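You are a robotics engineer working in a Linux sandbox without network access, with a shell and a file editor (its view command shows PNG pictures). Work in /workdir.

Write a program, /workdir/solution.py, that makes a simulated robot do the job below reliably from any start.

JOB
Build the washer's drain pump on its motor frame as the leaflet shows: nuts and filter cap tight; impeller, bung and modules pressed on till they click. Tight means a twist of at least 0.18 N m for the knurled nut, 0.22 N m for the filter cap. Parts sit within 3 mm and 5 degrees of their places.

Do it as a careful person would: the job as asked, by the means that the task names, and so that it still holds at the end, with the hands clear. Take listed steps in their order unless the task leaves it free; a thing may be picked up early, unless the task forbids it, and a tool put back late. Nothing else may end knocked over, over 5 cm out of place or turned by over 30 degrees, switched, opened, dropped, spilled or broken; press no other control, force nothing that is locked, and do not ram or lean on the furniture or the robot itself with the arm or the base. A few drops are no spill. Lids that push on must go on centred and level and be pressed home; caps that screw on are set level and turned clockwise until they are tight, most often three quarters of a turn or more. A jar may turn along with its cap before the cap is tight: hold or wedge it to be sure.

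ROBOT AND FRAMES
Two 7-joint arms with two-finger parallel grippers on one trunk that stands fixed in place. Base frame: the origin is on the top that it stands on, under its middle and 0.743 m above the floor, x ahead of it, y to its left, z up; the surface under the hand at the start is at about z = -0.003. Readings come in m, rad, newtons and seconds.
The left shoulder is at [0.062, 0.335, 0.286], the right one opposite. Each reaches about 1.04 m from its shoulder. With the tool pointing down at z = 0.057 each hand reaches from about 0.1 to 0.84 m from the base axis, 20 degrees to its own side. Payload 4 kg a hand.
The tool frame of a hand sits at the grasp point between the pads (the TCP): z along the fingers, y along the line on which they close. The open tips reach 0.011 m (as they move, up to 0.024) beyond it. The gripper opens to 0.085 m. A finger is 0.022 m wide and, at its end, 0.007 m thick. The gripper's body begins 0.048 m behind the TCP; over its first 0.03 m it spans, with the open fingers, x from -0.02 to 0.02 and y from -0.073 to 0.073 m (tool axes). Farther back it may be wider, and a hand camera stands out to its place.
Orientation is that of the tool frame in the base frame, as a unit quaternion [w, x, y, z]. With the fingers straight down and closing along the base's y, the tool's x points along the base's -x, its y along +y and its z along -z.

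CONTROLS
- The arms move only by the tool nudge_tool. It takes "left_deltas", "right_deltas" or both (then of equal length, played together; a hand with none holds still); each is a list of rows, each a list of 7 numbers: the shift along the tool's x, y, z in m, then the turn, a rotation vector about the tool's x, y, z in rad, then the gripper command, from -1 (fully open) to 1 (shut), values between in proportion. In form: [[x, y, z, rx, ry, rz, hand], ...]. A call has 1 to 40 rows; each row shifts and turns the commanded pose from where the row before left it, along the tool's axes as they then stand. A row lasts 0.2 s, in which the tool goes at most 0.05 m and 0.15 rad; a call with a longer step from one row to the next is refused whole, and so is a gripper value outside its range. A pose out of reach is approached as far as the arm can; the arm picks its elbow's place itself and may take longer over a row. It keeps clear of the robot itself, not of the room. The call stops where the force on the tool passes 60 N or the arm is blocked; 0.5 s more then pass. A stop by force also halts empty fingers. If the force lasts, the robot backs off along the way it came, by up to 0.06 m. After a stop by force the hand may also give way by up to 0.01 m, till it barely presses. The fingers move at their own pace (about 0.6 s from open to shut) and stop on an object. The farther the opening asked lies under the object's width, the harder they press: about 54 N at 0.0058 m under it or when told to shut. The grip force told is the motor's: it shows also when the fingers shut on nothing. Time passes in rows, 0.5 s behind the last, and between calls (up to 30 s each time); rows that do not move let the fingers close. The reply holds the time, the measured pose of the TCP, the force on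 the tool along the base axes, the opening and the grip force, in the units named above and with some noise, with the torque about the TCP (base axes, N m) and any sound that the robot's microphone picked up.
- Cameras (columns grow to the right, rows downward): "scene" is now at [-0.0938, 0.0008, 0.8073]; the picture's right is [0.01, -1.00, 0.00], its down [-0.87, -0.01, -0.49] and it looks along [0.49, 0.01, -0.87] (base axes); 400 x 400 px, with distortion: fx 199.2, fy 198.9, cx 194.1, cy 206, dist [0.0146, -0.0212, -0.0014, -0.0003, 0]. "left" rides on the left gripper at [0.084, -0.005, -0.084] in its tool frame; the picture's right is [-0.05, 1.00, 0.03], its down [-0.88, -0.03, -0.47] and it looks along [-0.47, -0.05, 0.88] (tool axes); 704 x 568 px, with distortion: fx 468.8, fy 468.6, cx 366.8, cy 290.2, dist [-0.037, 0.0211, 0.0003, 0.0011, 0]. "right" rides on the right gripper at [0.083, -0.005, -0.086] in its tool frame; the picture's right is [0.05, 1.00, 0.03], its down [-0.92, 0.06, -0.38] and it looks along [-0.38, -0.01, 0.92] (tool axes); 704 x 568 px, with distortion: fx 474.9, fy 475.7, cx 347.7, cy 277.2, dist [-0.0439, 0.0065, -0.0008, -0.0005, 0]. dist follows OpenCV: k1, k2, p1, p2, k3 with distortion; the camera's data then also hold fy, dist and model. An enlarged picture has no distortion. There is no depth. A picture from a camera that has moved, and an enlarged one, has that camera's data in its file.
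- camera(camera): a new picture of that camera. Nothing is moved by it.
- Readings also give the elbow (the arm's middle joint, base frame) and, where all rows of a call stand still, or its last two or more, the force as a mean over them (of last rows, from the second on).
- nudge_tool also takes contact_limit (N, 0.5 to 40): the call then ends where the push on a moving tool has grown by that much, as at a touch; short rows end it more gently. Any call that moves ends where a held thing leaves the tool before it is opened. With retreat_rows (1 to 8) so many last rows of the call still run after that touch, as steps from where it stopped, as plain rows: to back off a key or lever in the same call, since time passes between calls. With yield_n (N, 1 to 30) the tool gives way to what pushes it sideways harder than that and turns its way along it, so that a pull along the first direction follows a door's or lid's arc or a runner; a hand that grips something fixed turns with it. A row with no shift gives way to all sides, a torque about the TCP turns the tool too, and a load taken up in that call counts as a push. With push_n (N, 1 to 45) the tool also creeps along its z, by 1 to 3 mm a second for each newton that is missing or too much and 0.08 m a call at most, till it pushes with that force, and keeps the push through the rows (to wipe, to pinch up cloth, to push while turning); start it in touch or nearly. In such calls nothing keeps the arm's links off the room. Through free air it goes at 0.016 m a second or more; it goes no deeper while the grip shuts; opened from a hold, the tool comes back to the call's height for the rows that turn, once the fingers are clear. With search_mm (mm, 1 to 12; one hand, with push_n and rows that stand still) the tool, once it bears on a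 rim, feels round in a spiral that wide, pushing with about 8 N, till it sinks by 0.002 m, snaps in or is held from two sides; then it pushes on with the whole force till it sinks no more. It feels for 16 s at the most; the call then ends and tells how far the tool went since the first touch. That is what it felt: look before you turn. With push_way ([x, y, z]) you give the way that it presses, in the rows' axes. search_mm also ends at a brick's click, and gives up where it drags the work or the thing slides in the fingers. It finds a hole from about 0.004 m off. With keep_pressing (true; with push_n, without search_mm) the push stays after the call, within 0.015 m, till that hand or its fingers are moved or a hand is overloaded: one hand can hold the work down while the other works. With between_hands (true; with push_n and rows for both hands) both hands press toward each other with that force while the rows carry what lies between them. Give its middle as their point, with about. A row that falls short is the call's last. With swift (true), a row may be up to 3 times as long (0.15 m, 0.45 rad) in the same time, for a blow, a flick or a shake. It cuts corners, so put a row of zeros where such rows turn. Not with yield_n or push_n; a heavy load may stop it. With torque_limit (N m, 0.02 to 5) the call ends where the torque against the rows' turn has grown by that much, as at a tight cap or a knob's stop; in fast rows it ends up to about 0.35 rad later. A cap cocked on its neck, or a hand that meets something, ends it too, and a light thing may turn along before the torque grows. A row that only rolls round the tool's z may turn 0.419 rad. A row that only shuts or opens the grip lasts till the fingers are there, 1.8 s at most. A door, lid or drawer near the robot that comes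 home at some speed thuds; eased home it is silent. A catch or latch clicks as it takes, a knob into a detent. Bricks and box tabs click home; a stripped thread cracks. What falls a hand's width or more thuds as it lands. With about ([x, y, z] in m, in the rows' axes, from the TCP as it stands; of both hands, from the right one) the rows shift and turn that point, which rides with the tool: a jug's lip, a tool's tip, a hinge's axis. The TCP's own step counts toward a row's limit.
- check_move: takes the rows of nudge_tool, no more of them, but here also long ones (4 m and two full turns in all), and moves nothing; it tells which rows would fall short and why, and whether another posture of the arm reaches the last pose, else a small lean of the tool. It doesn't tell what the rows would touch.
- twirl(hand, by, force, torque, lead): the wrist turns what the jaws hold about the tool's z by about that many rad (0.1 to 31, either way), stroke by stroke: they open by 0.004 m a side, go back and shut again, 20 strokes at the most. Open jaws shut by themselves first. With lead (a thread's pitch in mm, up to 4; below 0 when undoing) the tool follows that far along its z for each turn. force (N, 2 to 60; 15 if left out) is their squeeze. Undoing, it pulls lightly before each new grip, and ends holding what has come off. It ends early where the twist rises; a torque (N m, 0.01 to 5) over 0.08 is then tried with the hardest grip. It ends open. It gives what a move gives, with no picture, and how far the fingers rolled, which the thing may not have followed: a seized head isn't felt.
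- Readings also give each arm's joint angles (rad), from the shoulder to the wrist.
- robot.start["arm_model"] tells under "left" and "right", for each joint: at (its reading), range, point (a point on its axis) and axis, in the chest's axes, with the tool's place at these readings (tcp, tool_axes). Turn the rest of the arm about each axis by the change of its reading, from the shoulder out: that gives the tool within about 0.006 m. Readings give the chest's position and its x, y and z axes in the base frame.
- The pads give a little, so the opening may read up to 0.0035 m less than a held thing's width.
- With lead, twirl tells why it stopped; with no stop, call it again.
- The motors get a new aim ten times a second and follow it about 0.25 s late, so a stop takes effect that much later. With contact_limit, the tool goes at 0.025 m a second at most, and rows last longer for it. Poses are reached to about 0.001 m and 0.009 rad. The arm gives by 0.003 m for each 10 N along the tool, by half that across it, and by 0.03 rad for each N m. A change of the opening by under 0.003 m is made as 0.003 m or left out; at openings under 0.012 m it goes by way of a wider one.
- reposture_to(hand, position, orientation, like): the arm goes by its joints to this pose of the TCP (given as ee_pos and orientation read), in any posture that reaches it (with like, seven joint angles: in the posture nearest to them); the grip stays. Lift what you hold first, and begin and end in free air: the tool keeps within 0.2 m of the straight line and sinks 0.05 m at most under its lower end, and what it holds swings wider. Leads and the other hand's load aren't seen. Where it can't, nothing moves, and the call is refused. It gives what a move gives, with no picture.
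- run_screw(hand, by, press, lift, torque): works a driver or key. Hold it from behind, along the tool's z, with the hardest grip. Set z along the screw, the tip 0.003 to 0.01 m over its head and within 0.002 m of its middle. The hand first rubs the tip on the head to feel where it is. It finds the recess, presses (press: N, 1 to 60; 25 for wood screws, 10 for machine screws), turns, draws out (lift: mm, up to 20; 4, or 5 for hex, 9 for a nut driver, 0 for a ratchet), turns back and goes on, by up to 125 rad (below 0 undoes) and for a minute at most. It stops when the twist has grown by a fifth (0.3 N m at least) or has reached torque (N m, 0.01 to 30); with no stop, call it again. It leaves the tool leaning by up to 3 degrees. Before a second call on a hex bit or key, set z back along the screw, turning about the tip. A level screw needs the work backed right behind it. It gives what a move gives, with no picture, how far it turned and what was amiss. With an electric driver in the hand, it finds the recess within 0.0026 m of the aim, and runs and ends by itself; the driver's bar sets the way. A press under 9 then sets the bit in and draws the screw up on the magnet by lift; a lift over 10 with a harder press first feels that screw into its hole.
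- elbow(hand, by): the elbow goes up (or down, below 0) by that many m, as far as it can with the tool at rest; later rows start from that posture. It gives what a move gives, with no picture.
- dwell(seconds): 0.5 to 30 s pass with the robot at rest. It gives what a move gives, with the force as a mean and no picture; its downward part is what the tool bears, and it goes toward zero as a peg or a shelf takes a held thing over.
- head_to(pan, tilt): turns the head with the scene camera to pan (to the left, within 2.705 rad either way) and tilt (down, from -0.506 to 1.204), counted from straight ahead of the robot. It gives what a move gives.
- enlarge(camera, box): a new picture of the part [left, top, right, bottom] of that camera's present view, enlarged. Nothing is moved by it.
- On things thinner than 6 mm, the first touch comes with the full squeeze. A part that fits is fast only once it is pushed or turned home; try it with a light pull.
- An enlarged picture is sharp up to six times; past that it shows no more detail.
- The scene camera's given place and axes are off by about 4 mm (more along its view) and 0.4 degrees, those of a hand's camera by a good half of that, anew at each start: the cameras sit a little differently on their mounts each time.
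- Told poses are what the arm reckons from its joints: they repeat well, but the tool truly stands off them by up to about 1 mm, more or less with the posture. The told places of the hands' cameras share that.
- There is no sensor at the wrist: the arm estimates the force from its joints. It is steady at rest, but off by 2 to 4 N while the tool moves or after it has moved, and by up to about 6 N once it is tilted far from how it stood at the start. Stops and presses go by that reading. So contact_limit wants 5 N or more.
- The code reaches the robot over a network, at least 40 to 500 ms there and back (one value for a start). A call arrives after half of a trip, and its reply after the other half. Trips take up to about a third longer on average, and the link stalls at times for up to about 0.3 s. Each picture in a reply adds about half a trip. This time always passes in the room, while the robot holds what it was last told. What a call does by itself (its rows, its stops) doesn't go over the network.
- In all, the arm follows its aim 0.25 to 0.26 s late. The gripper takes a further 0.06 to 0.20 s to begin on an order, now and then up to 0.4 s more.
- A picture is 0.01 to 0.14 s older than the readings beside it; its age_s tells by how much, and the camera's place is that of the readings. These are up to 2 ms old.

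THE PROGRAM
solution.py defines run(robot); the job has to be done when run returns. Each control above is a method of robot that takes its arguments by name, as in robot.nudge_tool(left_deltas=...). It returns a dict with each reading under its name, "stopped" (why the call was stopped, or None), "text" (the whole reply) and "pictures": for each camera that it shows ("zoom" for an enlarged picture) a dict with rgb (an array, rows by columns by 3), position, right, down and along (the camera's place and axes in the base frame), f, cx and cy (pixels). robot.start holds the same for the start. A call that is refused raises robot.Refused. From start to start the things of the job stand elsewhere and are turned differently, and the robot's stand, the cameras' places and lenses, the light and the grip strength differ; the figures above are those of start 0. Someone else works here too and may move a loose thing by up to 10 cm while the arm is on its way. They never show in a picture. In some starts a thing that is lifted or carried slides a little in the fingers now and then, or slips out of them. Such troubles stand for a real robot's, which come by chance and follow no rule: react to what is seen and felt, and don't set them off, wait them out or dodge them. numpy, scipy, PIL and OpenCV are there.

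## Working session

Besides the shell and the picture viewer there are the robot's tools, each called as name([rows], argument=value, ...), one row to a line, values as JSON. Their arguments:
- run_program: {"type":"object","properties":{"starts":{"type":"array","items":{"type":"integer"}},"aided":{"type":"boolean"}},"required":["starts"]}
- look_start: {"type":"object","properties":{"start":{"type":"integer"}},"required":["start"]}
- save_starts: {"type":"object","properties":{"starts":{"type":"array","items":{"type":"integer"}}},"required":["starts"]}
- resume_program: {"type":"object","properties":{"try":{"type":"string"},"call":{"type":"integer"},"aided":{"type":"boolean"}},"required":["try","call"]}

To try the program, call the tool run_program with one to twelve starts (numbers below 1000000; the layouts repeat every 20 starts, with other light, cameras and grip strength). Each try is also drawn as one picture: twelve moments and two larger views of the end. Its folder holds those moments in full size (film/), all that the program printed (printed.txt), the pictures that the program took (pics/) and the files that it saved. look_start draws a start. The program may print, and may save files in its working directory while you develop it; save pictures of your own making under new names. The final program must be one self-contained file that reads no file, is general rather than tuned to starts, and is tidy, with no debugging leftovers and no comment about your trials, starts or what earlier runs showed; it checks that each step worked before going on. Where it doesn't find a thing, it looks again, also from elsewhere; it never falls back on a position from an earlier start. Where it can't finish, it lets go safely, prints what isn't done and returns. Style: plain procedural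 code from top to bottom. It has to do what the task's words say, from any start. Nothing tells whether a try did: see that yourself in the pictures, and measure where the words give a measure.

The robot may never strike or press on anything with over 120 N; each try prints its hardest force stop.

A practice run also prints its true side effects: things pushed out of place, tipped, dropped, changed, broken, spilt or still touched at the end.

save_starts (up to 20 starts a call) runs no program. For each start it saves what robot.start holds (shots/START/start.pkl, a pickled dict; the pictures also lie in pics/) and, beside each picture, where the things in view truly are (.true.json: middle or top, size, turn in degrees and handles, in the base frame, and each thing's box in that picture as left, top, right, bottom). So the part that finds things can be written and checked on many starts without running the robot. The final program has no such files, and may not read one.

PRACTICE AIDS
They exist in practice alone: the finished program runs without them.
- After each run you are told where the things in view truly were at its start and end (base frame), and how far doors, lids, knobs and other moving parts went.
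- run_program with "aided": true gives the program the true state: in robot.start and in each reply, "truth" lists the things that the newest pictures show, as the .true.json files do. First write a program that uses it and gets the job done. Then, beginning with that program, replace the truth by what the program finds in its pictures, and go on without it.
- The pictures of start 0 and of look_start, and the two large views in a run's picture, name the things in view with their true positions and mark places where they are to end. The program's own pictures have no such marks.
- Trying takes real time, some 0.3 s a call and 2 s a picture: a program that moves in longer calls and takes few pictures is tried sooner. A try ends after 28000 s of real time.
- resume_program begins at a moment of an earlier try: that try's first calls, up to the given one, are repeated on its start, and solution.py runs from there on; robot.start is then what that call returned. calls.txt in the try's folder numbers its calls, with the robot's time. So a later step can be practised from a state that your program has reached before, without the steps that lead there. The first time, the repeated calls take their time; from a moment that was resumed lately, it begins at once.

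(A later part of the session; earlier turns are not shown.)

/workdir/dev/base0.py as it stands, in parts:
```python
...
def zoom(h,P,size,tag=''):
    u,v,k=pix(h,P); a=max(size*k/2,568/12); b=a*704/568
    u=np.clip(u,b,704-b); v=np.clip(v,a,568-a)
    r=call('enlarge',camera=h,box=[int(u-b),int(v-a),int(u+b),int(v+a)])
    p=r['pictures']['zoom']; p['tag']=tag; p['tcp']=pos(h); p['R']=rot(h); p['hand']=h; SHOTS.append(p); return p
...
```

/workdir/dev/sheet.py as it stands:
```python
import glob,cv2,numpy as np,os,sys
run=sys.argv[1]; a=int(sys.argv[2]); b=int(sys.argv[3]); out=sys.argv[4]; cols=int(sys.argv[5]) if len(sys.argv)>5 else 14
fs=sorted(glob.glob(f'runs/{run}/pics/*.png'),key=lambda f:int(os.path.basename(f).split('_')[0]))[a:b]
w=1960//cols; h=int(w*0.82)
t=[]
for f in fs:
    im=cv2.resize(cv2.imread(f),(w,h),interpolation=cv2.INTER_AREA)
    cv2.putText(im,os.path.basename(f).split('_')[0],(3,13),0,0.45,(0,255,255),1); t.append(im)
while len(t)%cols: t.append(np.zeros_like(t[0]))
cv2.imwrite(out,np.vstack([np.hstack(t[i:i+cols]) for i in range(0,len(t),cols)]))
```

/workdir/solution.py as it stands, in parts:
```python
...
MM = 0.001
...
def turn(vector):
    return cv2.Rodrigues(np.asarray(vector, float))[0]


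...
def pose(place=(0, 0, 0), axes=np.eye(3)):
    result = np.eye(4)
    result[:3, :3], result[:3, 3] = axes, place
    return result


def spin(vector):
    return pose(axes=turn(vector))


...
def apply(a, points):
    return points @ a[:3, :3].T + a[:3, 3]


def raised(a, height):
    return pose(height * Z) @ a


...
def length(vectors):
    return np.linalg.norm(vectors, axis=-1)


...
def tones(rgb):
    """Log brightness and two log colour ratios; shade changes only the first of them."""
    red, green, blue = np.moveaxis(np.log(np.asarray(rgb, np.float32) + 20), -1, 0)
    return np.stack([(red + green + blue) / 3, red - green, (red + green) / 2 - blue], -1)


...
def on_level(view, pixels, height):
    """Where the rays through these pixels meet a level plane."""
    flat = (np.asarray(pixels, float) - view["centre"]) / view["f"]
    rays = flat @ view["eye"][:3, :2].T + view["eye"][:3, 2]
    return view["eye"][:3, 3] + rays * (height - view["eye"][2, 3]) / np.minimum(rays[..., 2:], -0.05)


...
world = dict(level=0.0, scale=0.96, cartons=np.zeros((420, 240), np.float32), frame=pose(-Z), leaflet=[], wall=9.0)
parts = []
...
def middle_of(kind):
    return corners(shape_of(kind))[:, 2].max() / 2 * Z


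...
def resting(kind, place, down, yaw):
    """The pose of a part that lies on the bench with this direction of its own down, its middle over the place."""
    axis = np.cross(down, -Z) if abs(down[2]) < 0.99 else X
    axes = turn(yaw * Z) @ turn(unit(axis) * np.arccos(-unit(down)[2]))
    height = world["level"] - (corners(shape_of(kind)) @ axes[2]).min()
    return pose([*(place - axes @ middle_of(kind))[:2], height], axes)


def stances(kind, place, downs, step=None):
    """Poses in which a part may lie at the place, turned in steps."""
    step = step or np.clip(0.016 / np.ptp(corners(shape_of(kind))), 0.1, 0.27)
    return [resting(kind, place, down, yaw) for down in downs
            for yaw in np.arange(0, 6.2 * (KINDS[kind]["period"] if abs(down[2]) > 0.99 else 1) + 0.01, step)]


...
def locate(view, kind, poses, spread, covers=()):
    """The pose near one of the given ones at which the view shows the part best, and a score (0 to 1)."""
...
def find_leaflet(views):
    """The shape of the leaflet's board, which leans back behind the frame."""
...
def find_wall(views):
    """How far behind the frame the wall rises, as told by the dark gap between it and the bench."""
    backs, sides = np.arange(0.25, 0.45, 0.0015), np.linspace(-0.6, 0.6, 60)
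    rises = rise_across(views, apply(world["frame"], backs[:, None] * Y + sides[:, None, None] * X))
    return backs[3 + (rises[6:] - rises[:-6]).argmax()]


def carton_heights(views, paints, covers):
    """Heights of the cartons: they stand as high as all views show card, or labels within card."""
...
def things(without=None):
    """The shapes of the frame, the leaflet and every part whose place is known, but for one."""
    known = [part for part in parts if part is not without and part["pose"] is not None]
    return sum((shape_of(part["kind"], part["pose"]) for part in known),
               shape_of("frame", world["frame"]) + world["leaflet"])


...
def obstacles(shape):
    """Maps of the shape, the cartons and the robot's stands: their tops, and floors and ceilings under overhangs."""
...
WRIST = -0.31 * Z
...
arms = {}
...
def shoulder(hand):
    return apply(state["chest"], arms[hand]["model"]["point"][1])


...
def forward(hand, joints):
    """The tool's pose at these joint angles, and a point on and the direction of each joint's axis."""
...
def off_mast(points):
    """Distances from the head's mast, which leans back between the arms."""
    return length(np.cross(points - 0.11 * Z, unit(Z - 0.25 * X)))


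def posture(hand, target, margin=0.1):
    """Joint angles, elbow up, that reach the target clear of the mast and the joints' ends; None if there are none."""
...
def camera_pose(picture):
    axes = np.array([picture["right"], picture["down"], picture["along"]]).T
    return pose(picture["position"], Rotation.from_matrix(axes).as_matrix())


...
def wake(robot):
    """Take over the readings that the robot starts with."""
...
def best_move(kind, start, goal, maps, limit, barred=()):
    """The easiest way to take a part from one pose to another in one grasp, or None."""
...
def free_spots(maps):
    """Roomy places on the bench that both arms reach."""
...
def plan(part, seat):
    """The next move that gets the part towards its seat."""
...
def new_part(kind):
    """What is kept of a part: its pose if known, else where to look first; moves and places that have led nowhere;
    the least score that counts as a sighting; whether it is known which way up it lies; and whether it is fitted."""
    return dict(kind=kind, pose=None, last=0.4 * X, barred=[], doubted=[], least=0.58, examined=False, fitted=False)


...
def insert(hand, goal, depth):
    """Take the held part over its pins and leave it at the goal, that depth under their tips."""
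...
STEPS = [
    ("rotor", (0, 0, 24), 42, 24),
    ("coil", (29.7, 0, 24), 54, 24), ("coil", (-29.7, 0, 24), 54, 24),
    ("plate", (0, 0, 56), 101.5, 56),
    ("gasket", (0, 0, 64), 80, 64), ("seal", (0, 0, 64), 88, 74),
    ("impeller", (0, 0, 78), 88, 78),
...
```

View /workdir/tmp/a.png

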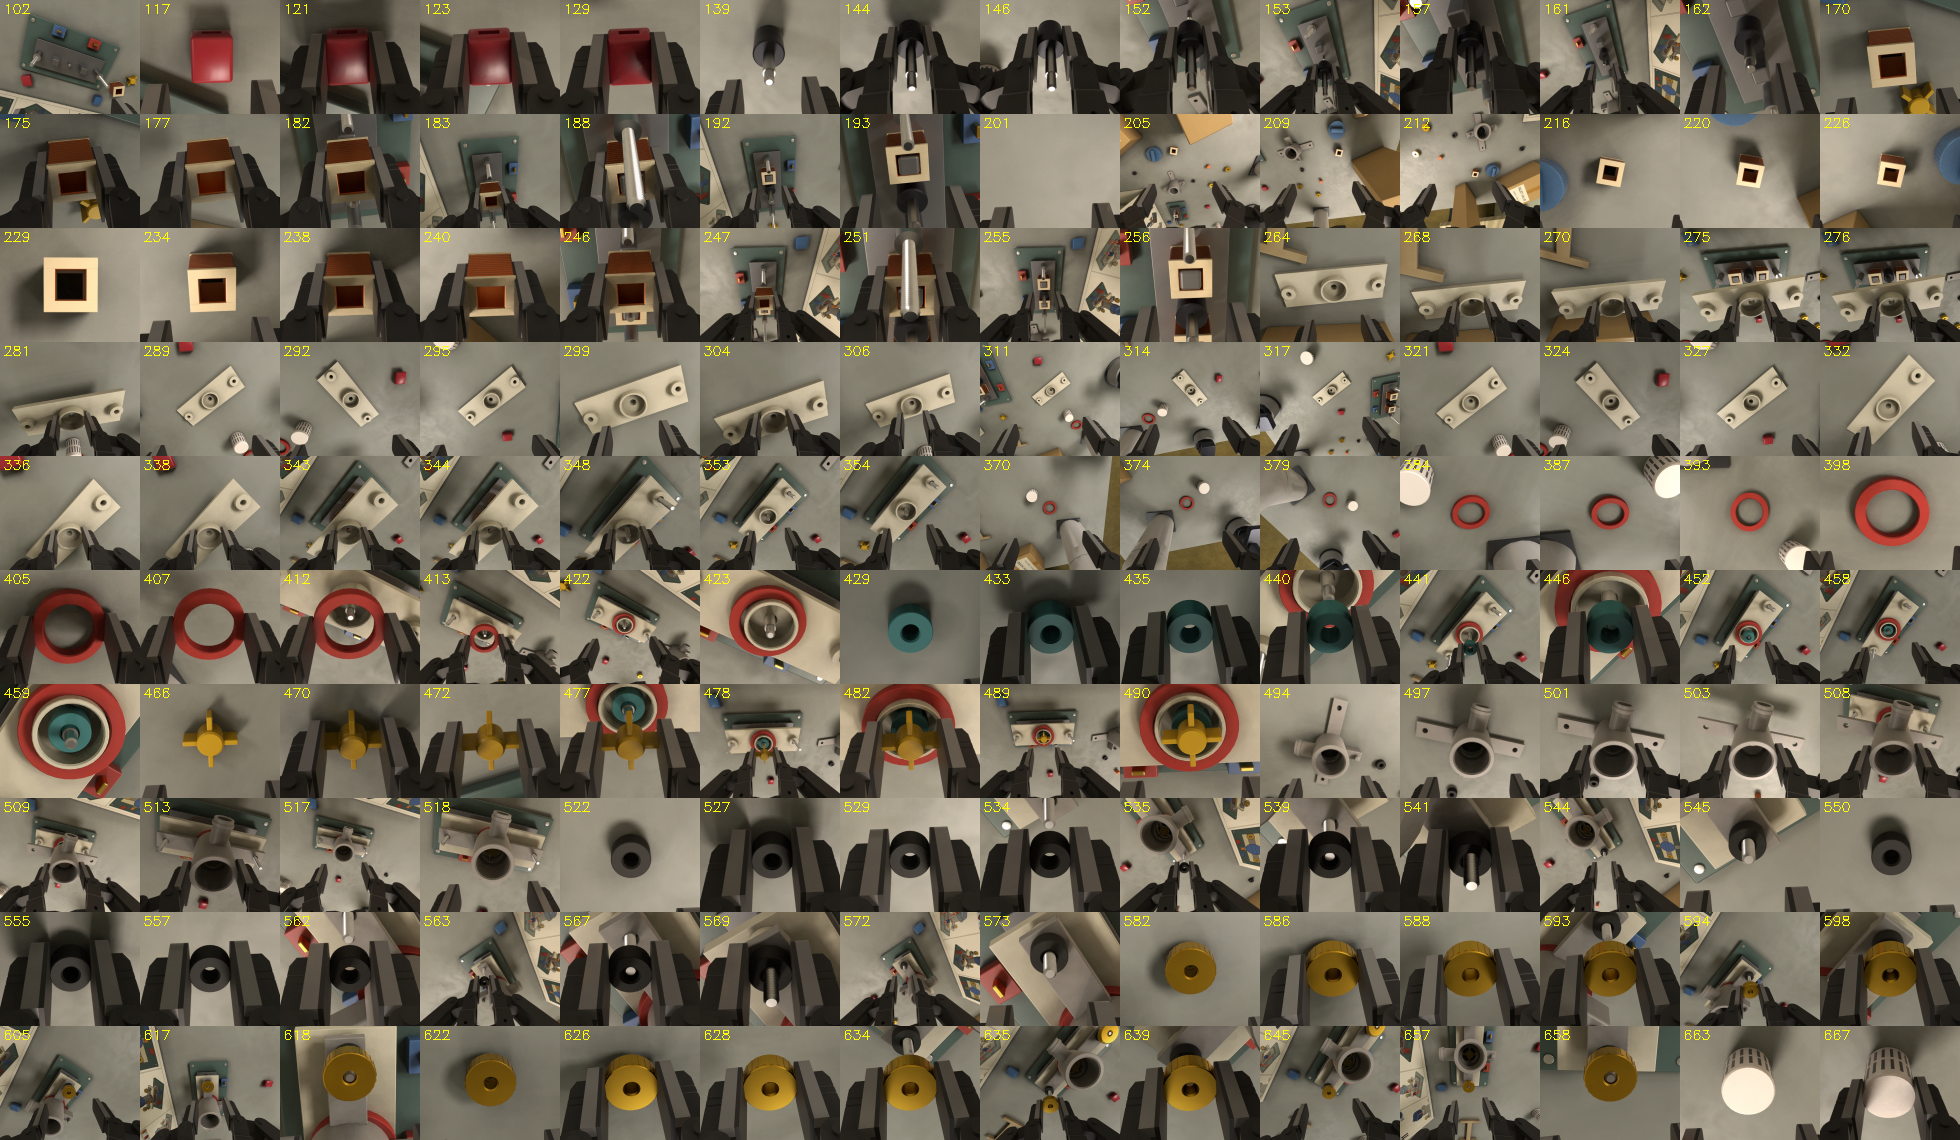

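View /workdir/tmp/b.png

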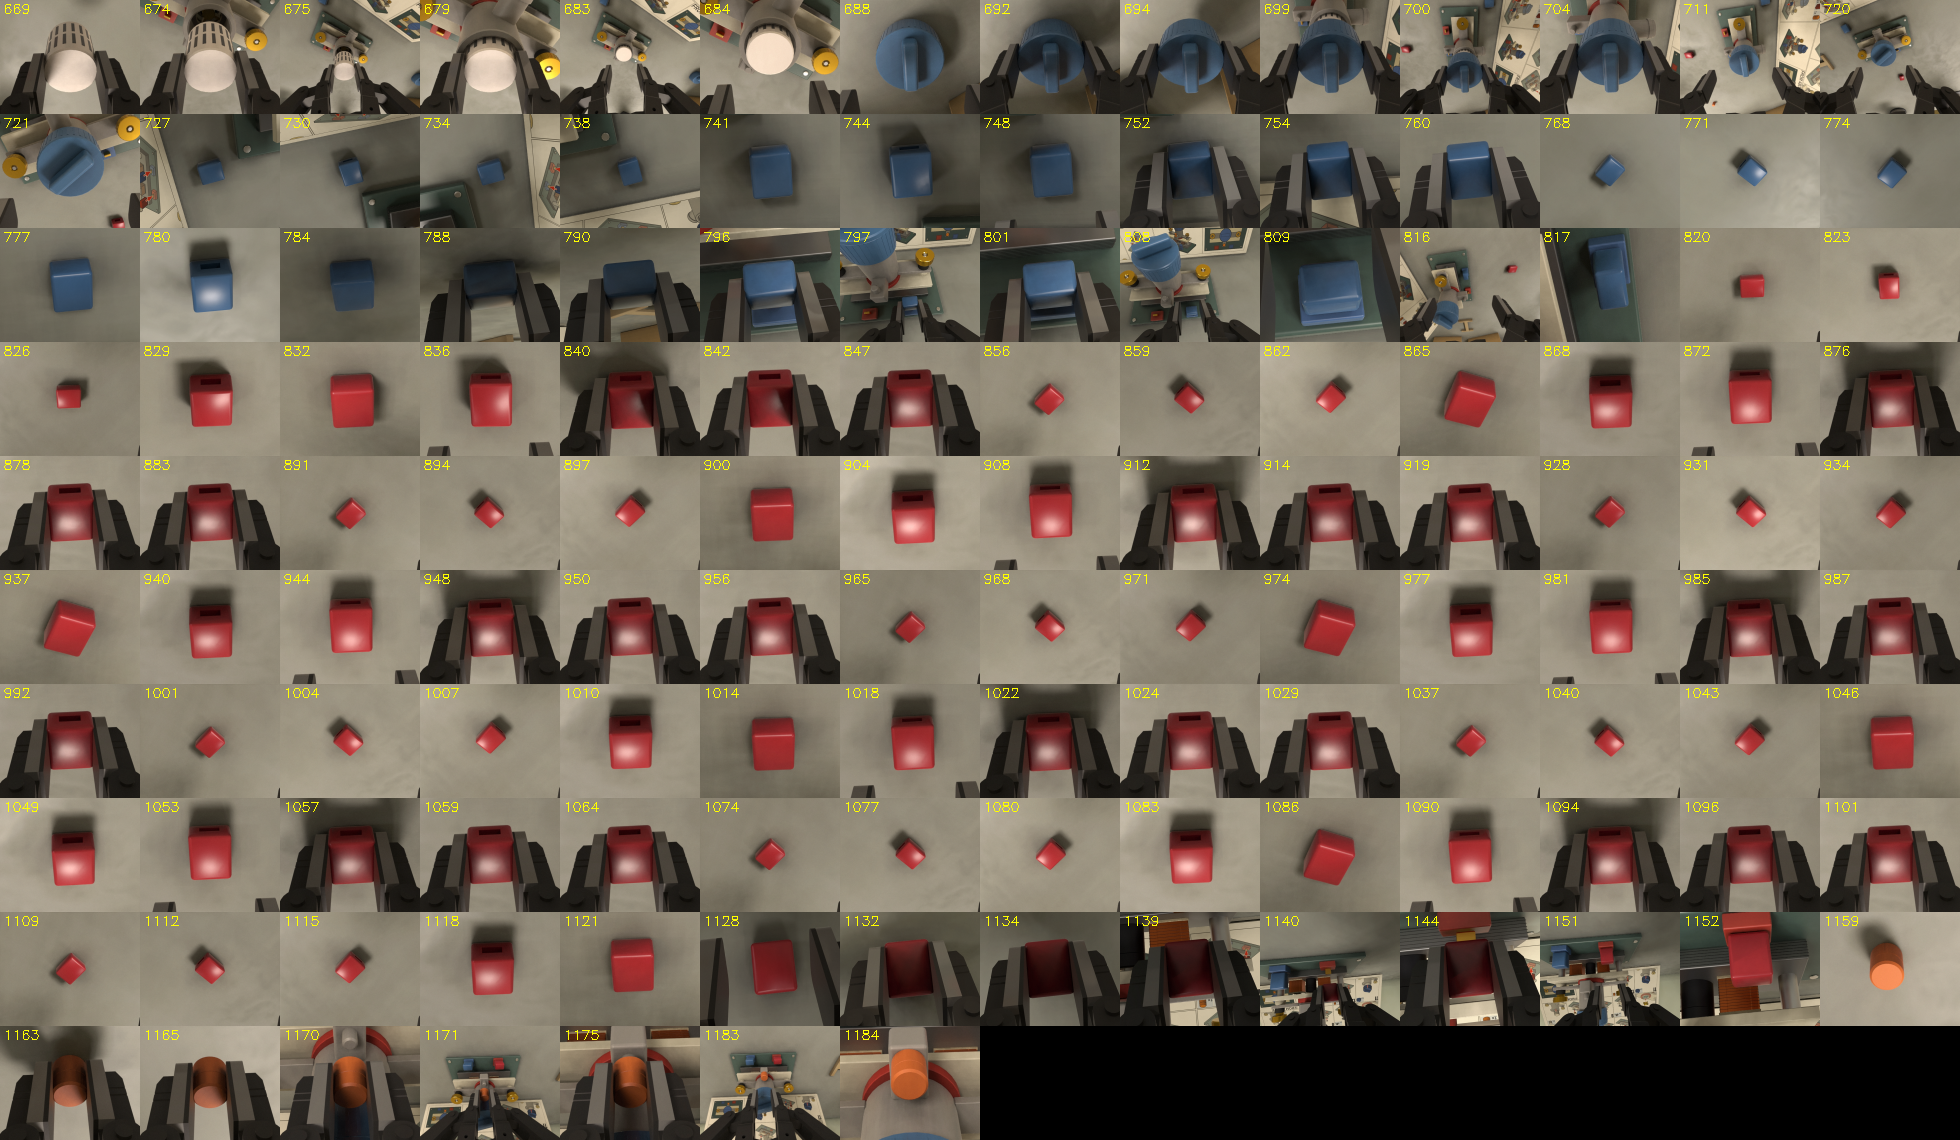

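```bash
cd /workdir && python3 dev/sheet.py 048_start130 24 304 tmp/a.png 17; python3 dev/sheet.py 048_start132 24 304 tmp/b.png 17; cat mk final; ls src dev; ls shots | tr '\n' ' '; cat runs/048_start127/pics/872_zoom.json
```

```text
#!/bin/bash
# mk [stop] [resume checkpoint]
cd /workdir; cat src/*.py dev/wrap.py > solution.py
[ -n "$1" ] && echo "_STOP=$1" >> solution.py
[ -n "$2" ] && echo "_RESUME='/workdir/runs/$2'" >> solution.py
python -m py_compile solution.py
#!/usr/bin/env python
import glob,re,sys
s=''.join(open(f).read() for f in sorted(glob.glob('/workdir/src/*.py')))
def sub(a,b=''):
    global s
    assert s.count(a)==1,a; s=s.replace(a,b)
sub('    else:\n        note("check_move"','        note("check_move"')
s=re.sub(r'^ *note\(.*\n','',s,flags=re.M)
sub('    state["last"] = reply\n'); sub('        before = reading(hand, "elbow")\n')
sub('            if resumed(): continue\n'); sub('            if part["fitted"]: continue\n            checkpoint()\n')
s,n=re.subn(r'        if not resumed\(\):\n    (.*\n)    (.*\n)',r'\1\2',s); assert n==1
assert not re.search(r'\bnote\(|extra\(|resumed|checkpoint',s)
out=sys.argv[1] if len(sys.argv)>1 else '/workdir/solution.py'
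compile(s,out,'exec'); open(out,'w').write(s.rstrip()+'\n')
dev:
audit.py
base0.py
c.py
cal.py
clk.py
col0.py
dims.py
dims2.py
drop.py
e1.py
e2.py
e3.py
e4.py
e5.py
e6.py
e7.py
e8.py
e9.py
ed.py
exp.py
f
hand.py
holds.py
lib.py
mont.py
n.sh
ov.sh
sheet.py
show.py
slips.py
stat.py
t1.py
t10.py
t11.py
t12.py
t13.py
t14.py
t15.py
t16.py
t17.py
t18.py
t19.py
t2.py
t20.py
t21.py
t22.py
t3.py
t4.py
t40.py
t41.py
t42.py
t43.py
t44.py
t45.py
t46.py
t5.py
t50.py
t51.py
t52.py
t53.py
t54.py
t55.py
t56.py
t57.py
t58.py
t6.py
t60.py
t61.py
t62.py
t7.py
t8.py
t9.py
tri.py
truth.py
wallt.py
wrap.py
x1.py
x_push.py

src:
10_geom.py
20_parts.py
25_hand.py
30_fit.py
35_find.py
37_map.py
40_motion.py
50_look.py
60_survey.py
70_plan.py
80_track.py
85_hold.py
90_fit.py
0 1 10 11 12 13 14 15 16 17 18 19 2 20 21 22 23 24 25 26 27 28 29 3 30 31 32 33 34 35 36 37 38 39 4 5 6 7 8 9 {"position": [0.3528, -0.0023, 0.1609], "right": [0.6991, -0.7133, 0.0501], "down": [-0.6471, -0.6013, 0.4687], "along": [-0.3042, -0.3601, -0.8819], "f": 1783.0, "cx": 413.8, "cy": 350.2, "age_s": 0.041}
```

View /workdir/tmp/a.png

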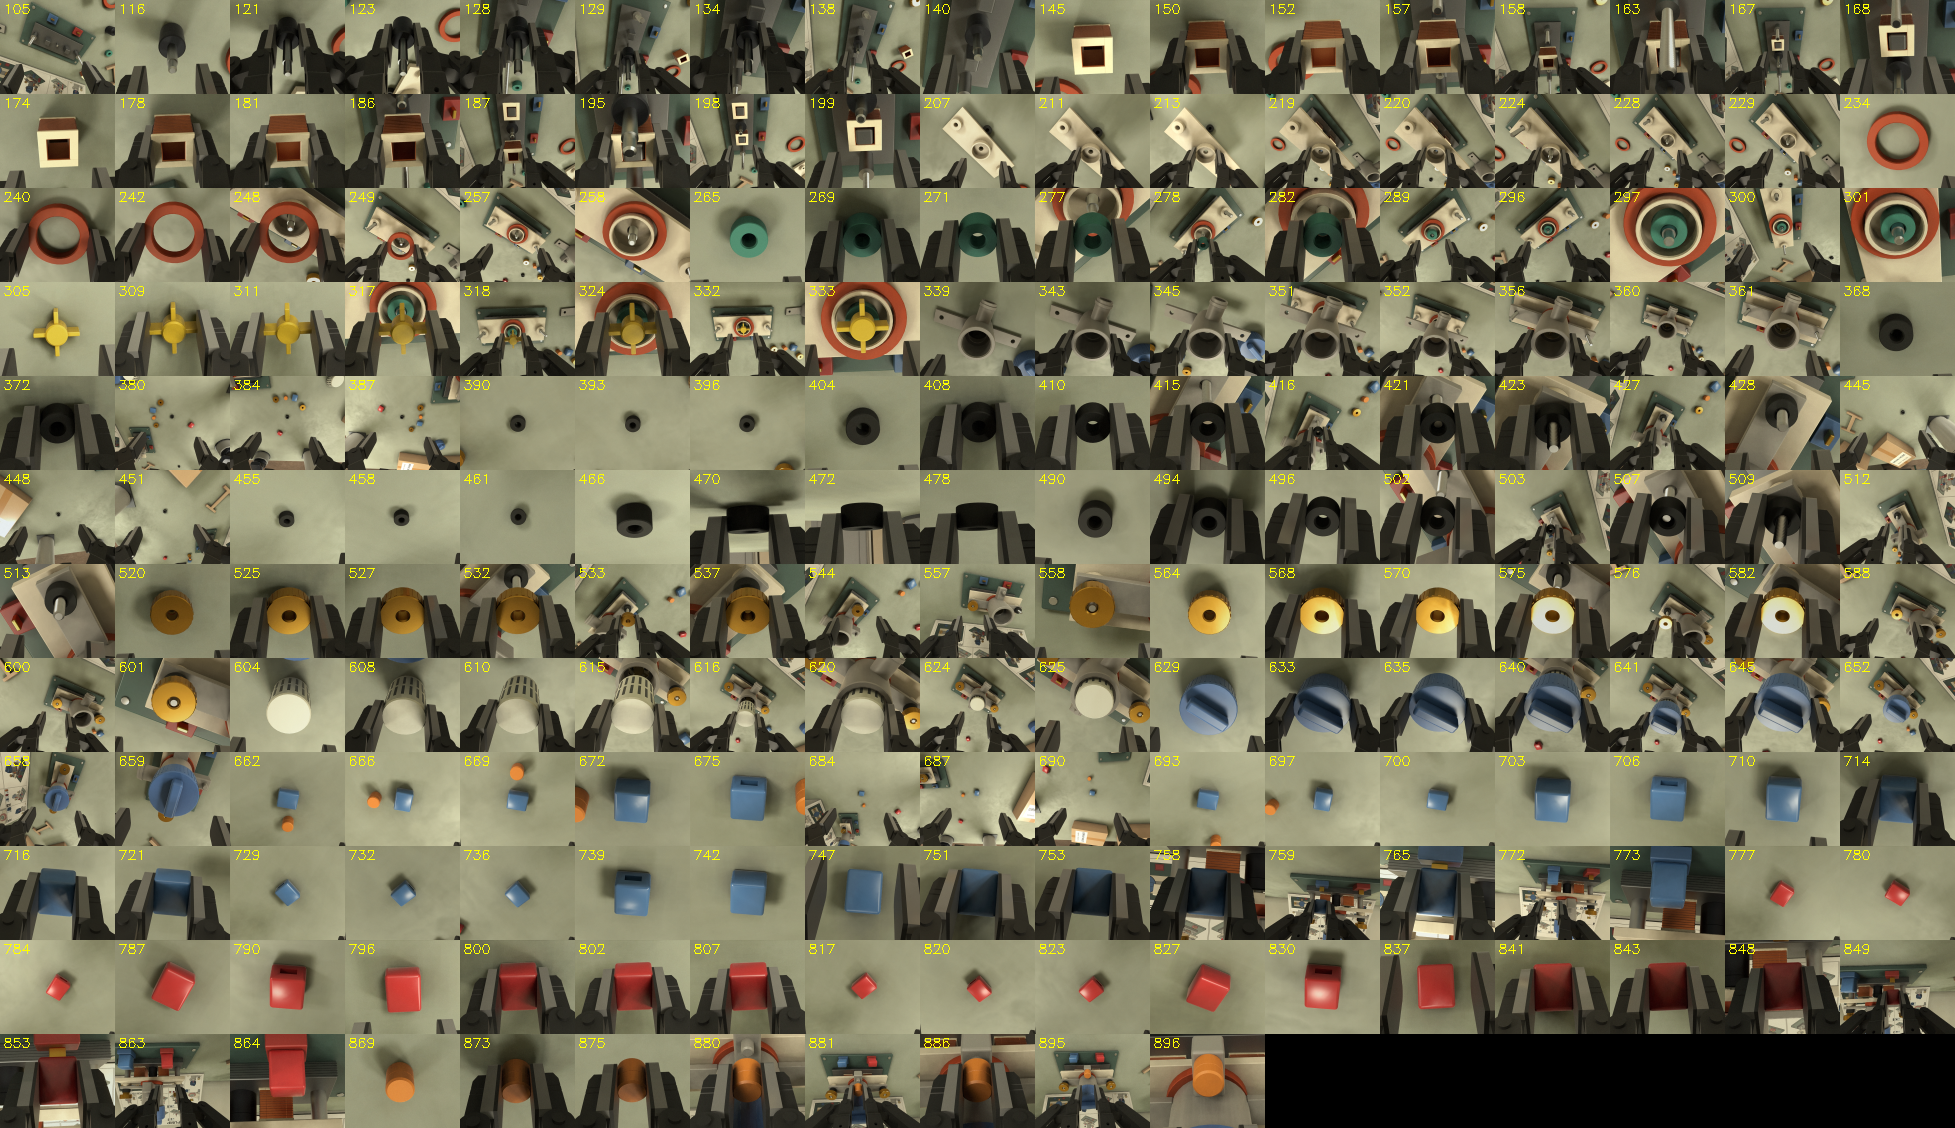

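View /workdir/tmp/b.png

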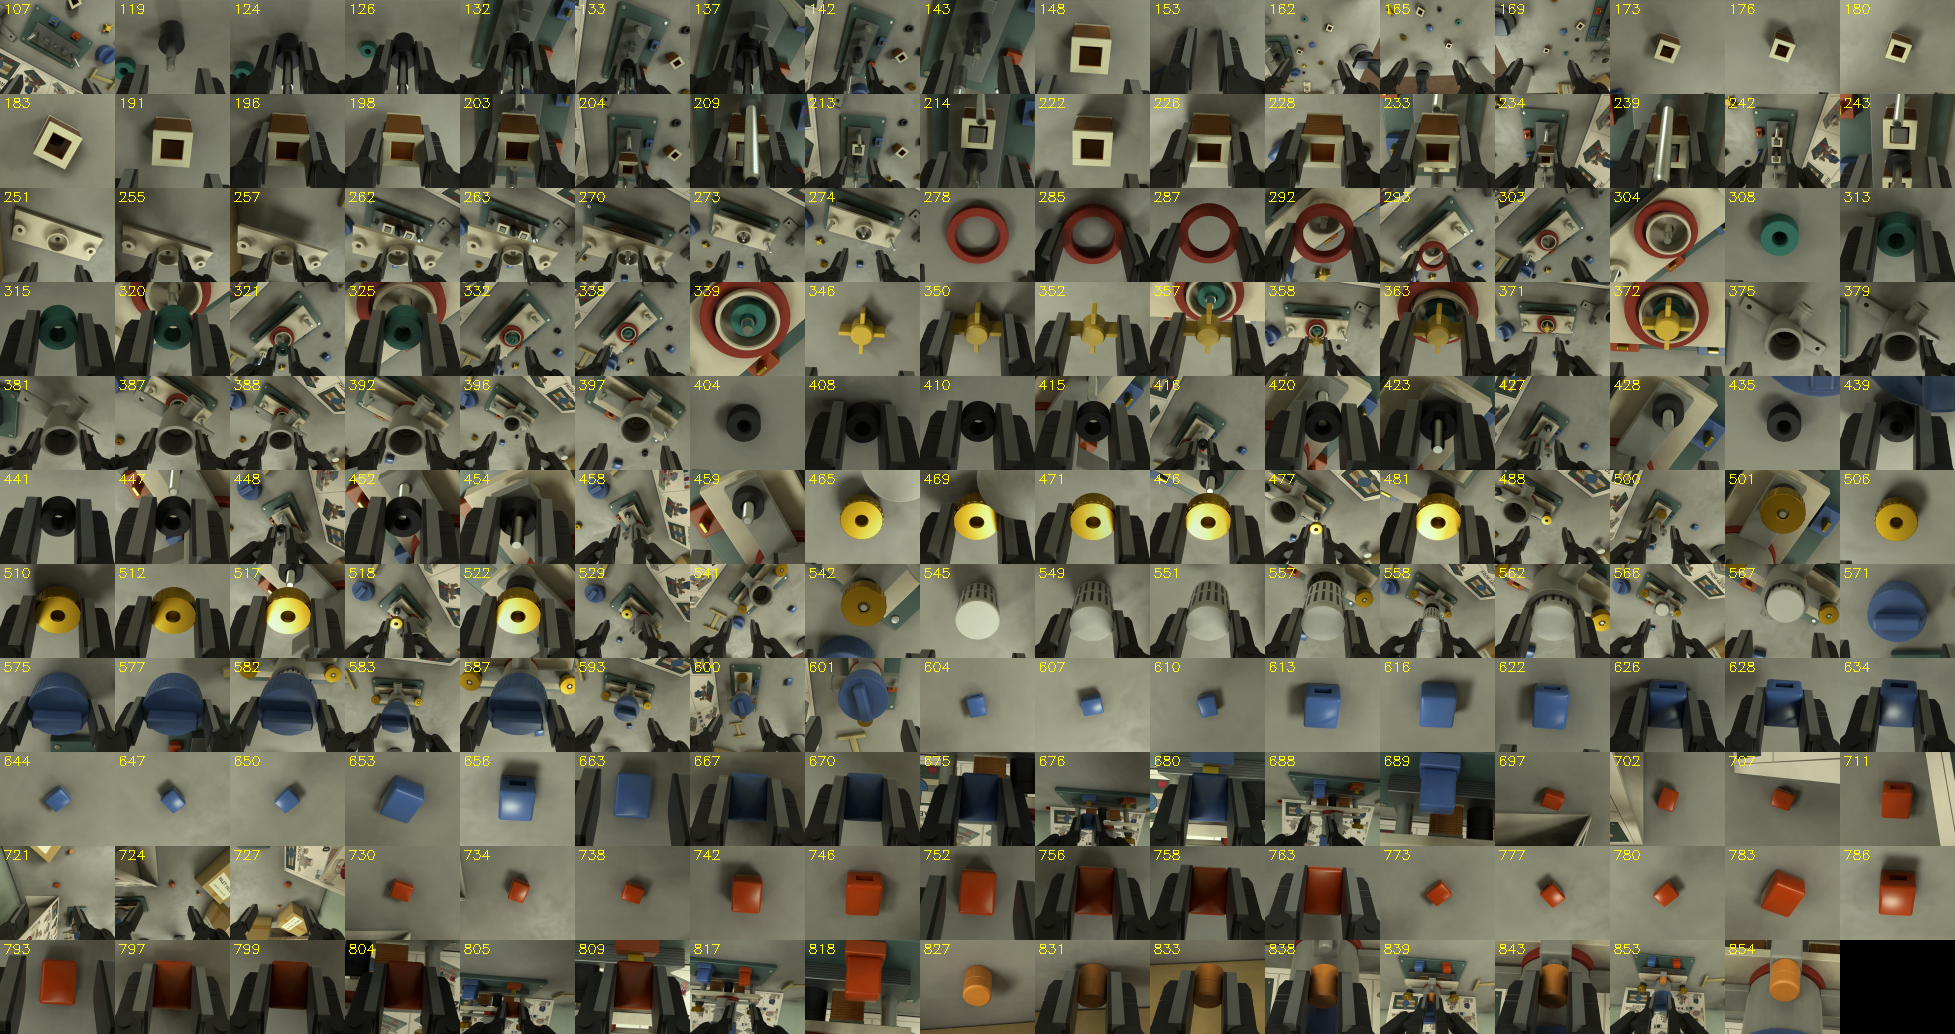

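save_starts(starts=[127])

```text
shots/127: start.pkl, pics/000_scene.true.json, pics/000_right.true.json, pics/000_left.true.json
```

```bash
cd /workdir && cp solution.py tmp/final_048.py && cp -r src tmp/src_048 && cat > dev/t70.py <<'E'
import pickle,sys,json,time,glob,os
import numpy as np, cv2
sys.path.insert(0,'/workdir')
exec(open(sys.argv[1]).read())
class R: pass
r=R(); r.start=pickle.load(open('shots/127/start.pkl','rb')); wake(r)
world.update(scale=0.935,level=-0.0045)
world['frame']=pose((0.493,-0.015,world['level']),turn(np.radians(-83)*Z))
def load(n):
    d=json.load(open(f'runs/048_start127/pics/{n}_zoom.json')); rgb=cv2.imread(f'runs/048_start127/pics/{n}_zoom.png')[...,::-1]
    return dict(rgb=rgb,tones=cv2.GaussianBlur(tones(rgb),(0,0),0.8),f=d['f'],centre=np.array([d['cx'],d['cy']]),eye=camera_pose(d),fingers=[])
names=sorted([os.path.basename(f).split('_')[0] for f in glob.glob('runs/048_start127/pics/*zoom.png')],key=int)
views=[load(n) for n in names[:12]]
world['leaflet']=find_leaflet(views); world['wall']=find_wall(views); world['blue side']=1
world['cartons']=carton_heights(views,'card',things())
size=world['scale']*MM
parts[:]=[new_part(s[0]) for s in STEPS]
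for part,(kind,place,entry,left) in zip(parts,STEPS):
    part.update(seat=world['frame']@pose(size*np.array(place)),depth=size*(entry-place[2]),short=0); part['pose']=part['seat']
parts[-1]['pose']=None
part=parts[-2]
print(free_spots(obstacles(things(part))))
for n in (872,908,944,981,1018,1053,1090,1118):
    v=load(n); place=on_level(v,np.array(v['rgb'].shape[1::-1])/2,world['level']+0.007)
    w,s=locate(v,'cut-out',stances('cut-out',place,[Y]),0.008)
    if w[:3,2]@(v['eye'][:3,3]-w[:3,3])>0: w=w@pose(2*middle_of('cut-out'),turn(np.pi*Y))
    part['pose']=w; maps=obstacles(things(part))
    d=best_move('cut-out',w,part['seat'],maps,4.0)
    t=time.time(); p=plan(part,part['seat'])
    print(n,round(s,2),np.round(apply(w,middle_of('cut-out')),4),np.round(w[:3,2],3),'direct',d and (round(d['cost'],2),d['hand']),'| plan',round(p['cost'],2),p['hand'],'halfway' in p,np.round(apply(p['goal'],middle_of('cut-out')),4),np.round(p['goal'][:3,2],2),round(time.time()-t,1))
    if 'halfway' in p:
        d=best_move('cut-out',p['goal'],part['seat'],maps,4.0)
        if d:
            t=p['goal']@d['grasp']; print('    next',round(d['cost'],2),d['hand'],np.round(t[:3,2],2),np.round(posture(d['hand'],t),2), 'real:',posture(d['hand'],pose(w[:3,3]-p['goal'][:3,3])@t))
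E
python3 dev/t70.py solution.py
```

```text
[array([ 0.3   , -0.06  , -0.0045]), array([ 0.246 ,  0.026 , -0.0045]), array([ 0.32  ,  0.094 , -0.0045])]
872 0.63 [ 0.3003 -0.0567  0.0025] [-0.726 -0.687  0.   ] direct (np.float64(0.26), 'left') | plan 0.26 left False [0.4374 0.0159 0.0264] [0. 0. 1.] 0.2
908 0.65 [ 0.2991 -0.0566  0.0025] [-0.734 -0.679  0.   ] direct (np.float64(0.26), 'left') | plan 0.26 left False [0.4374 0.0159 0.0264] [0. 0. 1.] 0.2
944 0.49 [ 0.3002 -0.0583  0.0025] [-0.704 -0.71  -0.   ] direct (np.float64(0.26), 'left') | plan 0.26 left False [0.4374 0.0159 0.0264] [0. 0. 1.] 0.2
981 0.5 [ 0.3    -0.0574  0.0025] [-0.708 -0.706 -0.   ] direct (np.float64(0.26), 'left') | plan 0.26 left False [0.4374 0.0159 0.0264] [0. 0. 1.] 0.2
1018 0.65 [ 0.2999 -0.0549  0.0025] [-0.728 -0.685  0.   ] direct (np.float64(0.26), 'left') | plan 0.26 left False [0.4374 0.0159 0.0264] [0. 0. 1.] 0.2
1053 0.68 [ 0.299  -0.0567  0.0025] [-0.727 -0.687  0.   ] direct (np.float64(0.26), 'left') | plan 0.26 left False [0.4374 0.0159 0.0264] [0. 0. 1.] 0.2
1090 0.66 [ 0.3    -0.0575  0.0025] [-0.724 -0.69   0.   ] direct (np.float64(0.26), 'left') | plan 0.26 left False [0.4374 0.0159 0.0264] [0. 0. 1.] 0.2
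1118 0.67 [ 0.2996 -0.0565  0.0025] [-0.728 -0.685 -0.   ] direct (np.float64(0.26), 'left') | plan 0.26 left False [0.4374 0.0159 0.0264] [0. 0. 1.] 0.2
```

```bash
cd /workdir && python3 - <<'E'
import json
for f in ('scene','left','right'):
    d=json.load(open(f'shots/127/pics/000_{f}.true.json'))
    items=d if isinstance(d,list) else d.get('things',d)
    for t in items:
        if any(k in str(t.get('name')) for k in ('frame','cut-out','housing')): print(f,t)
E
sed -n '1,/^print(free_spots/p' dev/t70.py > dev/t71.py; cat >> dev/t71.py <<'E'
maps=obstacles(things(part))
w0=resting('cut-out',np.array([0.3,-0.06,world['level']]),Y,0)
w0=min(stances('cut-out',np.array([0.3,-0.06,world['level']]),[Y],np.pi/4),key=lambda w:w[:3,2]@[1,1,0])
d=best_move('cut-out',w0,part['seat'],maps,4.0); t=w0@d['grasp']
print(d['cost'],d['hand'],np.round(t[:3,2],2),posture(d['hand'],t),length(apply(t,WRIST)-shoulder(d['hand'])))
j=posture(d['hand'],t); _,pts,_=forward(d['hand'],j); print('mast',off_mast(np.linspace(pts[3],pts[5],8)).min(), arms['left']['model']['range'])
for dy in (-0.008,-0.004,0,0.004,0.008):
    print(dy,[ (lambda d:d and round(float(d['cost']),2))(best_move('cut-out',pose((0,dy,0))@pose(w0[:3,3],turn(a*Z)@w0[:3,:3]),part['seat'],maps,4.0)) for a in np.radians([-8,-4,-2,-1,0,1,2,4,8])])
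E
python3 dev/t71.py solution.py
```

```text
scene {'name': 'housing gasket', 'centre': [0.149, 0.238, -0.001], 'corners': [[0.163, 0.259, -0.004], [0.128, 0.25, -0.004], [0.132, 0.22, -0.004], [0.168, 0.222, -0.004]], 'top_z': 0.001, 'box': [124, 240, 139, 255]}
scene {'name': 'pump housing', 'centre': [0.485, -0.252, 0.024], 'size': [0.145, 0.1, 0.058], 'yaw': -77.0, 'tilt': 0, 'foot_top_z': [-0.005, 0.053], 'box': [233, 155, 264, 178]}
scene {'name': 'cut-out module', 'centre': [0.573, -0.082, 0.002], 'size': [0.02, 0.014, 0.024], 'yaw': -58.0, 'tilt': 90, 'foot_top_z': [-0.005, 0.009], 'box': [206, 151, 213, 157]}
left {'name': 'housing gasket', 'centre': [0.149, 0.238, -0.001], 'corners': [[0.163, 0.259, -0.004], [0.128, 0.25, -0.004], [0.132, 0.22, -0.004], [0.168, 0.222, -0.004]], 'top_z': 0.001}
left {'name': 'pump housing', 'centre': [0.485, -0.252, 0.024], 'size': [0.145, 0.1, 0.058], 'yaw': -77.0, 'tilt': 0, 'foot_top_z': [-0.005, 0.053]}
left {'name': 'cut-out module', 'centre': [0.573, -0.082, 0.002], 'size': [0.02, 0.014, 0.024], 'yaw': -58.0, 'tilt': 90, 'foot_top_z': [-0.005, 0.009], 'box': [70, 340, 107, 373]}
right {'name': 'housing gasket', 'centre': [0.149, 0.238, -0.001], 'corners': [[0.163, 0.259, -0.004], [0.128, 0.25, -0.004], [0.132, 0.22, -0.004], [0.168, 0.222, -0.004]], 'top_z': 0.001}
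right {'name': 'pump housing', 'centre': [0.485, -0.252, 0.024], 'size': [0.145, 0.1, 0.058], 'yaw': -77.0, 'tilt': 0, 'foot_top_z': [-0.005, 0.053], 'box': [213, 94, 371, 217]}
right {'name': 'cut-out module', 'centre': [0.573, -0.082, 0.002], 'size': [0.02, 0.014, 0.024], 'yaw': -58.0, 'tilt': 90, 'foot_top_z': [-0.005, 0.009], 'box': [450, 221, 480, 252]}
[array([ 0.3   , -0.06  , -0.0045]), array([ 0.246 ,  0.026 , -0.0045]), array([ 0.32  ,  0.094 , -0.0045])]
0.2561053137230899 left [ 0.45  0.45 -0.77] [ 1.40111281  1.00892963  0.          1.48098784  0.60409425  1.17672455
 -2.57527051] 0.5528095632892751
mast 0.2187619842320284 [[-3.05433  3.05433]
 [-2.19911  2.19911]
 [-3.05433  3.05433]
 [ 0.03491  2.53073]
 [-3.05433  3.05433]
 [-2.04204  2.04204]
 [-3.05433  3.05433]]
-0.008 [0.26, 0.26, 0.26, 0.26, 0.26, 0.26, 0.26, 0.26, 0.26]
-0.004 [0.26, 0.26, 0.26, 0.26, 0.26, 0.26, 0.26, 0.26, 0.26]
0 [0.26, 0.26, 0.26, 0.26, 0.26, 0.26, 0.26, 0.26, 0.26]
0.004 [0.26, 0.26, 0.26, 0.26, 0.26, 0.26, 0.26, 0.26, 0.26]
0.008 [0.26, 0.26, 0.26, 0.26, 0.26, 0.26, 0.26, 0.26, 0.26]
```

```bash
cd /workdir && sed -n '1,/^d=best_move/p' dev/t71.py > dev/t72.py; cat >> dev/t72.py <<'E'
for sc in (0.92,0.925,0.93,0.935,0.94):
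  world['scale']=sc
  w0=min(stances('cut-out',np.array([0.3,-0.06,world['level']]),[Y],np.pi/4),key=lambda w:w[:3,2]@[1,1,0])
  for half in (0,np.pi):
    print(sc,[ (lambda d:d and round(float(d['cost']),2))(best_move('cut-out',raised(w0,dz*MM)@spin(half*Z),part['seat'],maps,4.0)) for dz in (-2,-1.5,-1,-0.5,-0.2,-0.1,-0.05,0,0.1,0.5,1)])
E
python3 dev/t72.py solution.py
```

```text
[array([ 0.3   , -0.06  , -0.0045]), array([ 0.246 ,  0.026 , -0.0045]), array([ 0.32  ,  0.094 , -0.0045])]
0.92 [1.27, 0.26, 0.26, 0.26, 0.26, 0.26, 0.26, 0.26, 0.26, 0.26, 0.26]
0.92 [1.27, 0.26, 0.26, 0.26, 0.26, 0.26, 0.26, 0.26, 0.26, 0.26, 0.26]
0.925 [1.27, 0.26, 0.26, 0.26, 0.26, 0.26, 0.26, 0.26, 0.26, 0.26, 0.26]
0.925 [1.27, 0.26, 0.26, 0.26, 0.26, 0.26, 0.26, 0.26, 0.26, 0.26, 0.26]
0.93 [1.27, 0.26, 0.26, 0.26, 0.26, 0.26, 0.26, 0.26, 0.26, 0.26, 0.26]
0.93 [1.27, 0.26, 0.26, 0.26, 0.26, 0.26, 0.26, 0.26, 0.26, 0.26, 0.26]
0.935 [1.27, 0.26, 0.26, 0.26, 0.26, 0.26, 0.26, 0.26, 0.26, 0.26, 0.26]
0.935 [1.27, 0.26, 0.26, 0.26, 0.26, 0.26, 0.26, 0.26, 0.26, 0.26, 0.26]
0.94 [1.27, 0.26, 0.26, 0.26, 0.26, 0.26, 0.26, 0.26, 0.26, 0.26, 0.26]
0.94 [1.27, 0.26, 0.26, 0.26, 0.26, 0.26, 0.26, 0.26, 0.26, 0.26, 0.26]
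```

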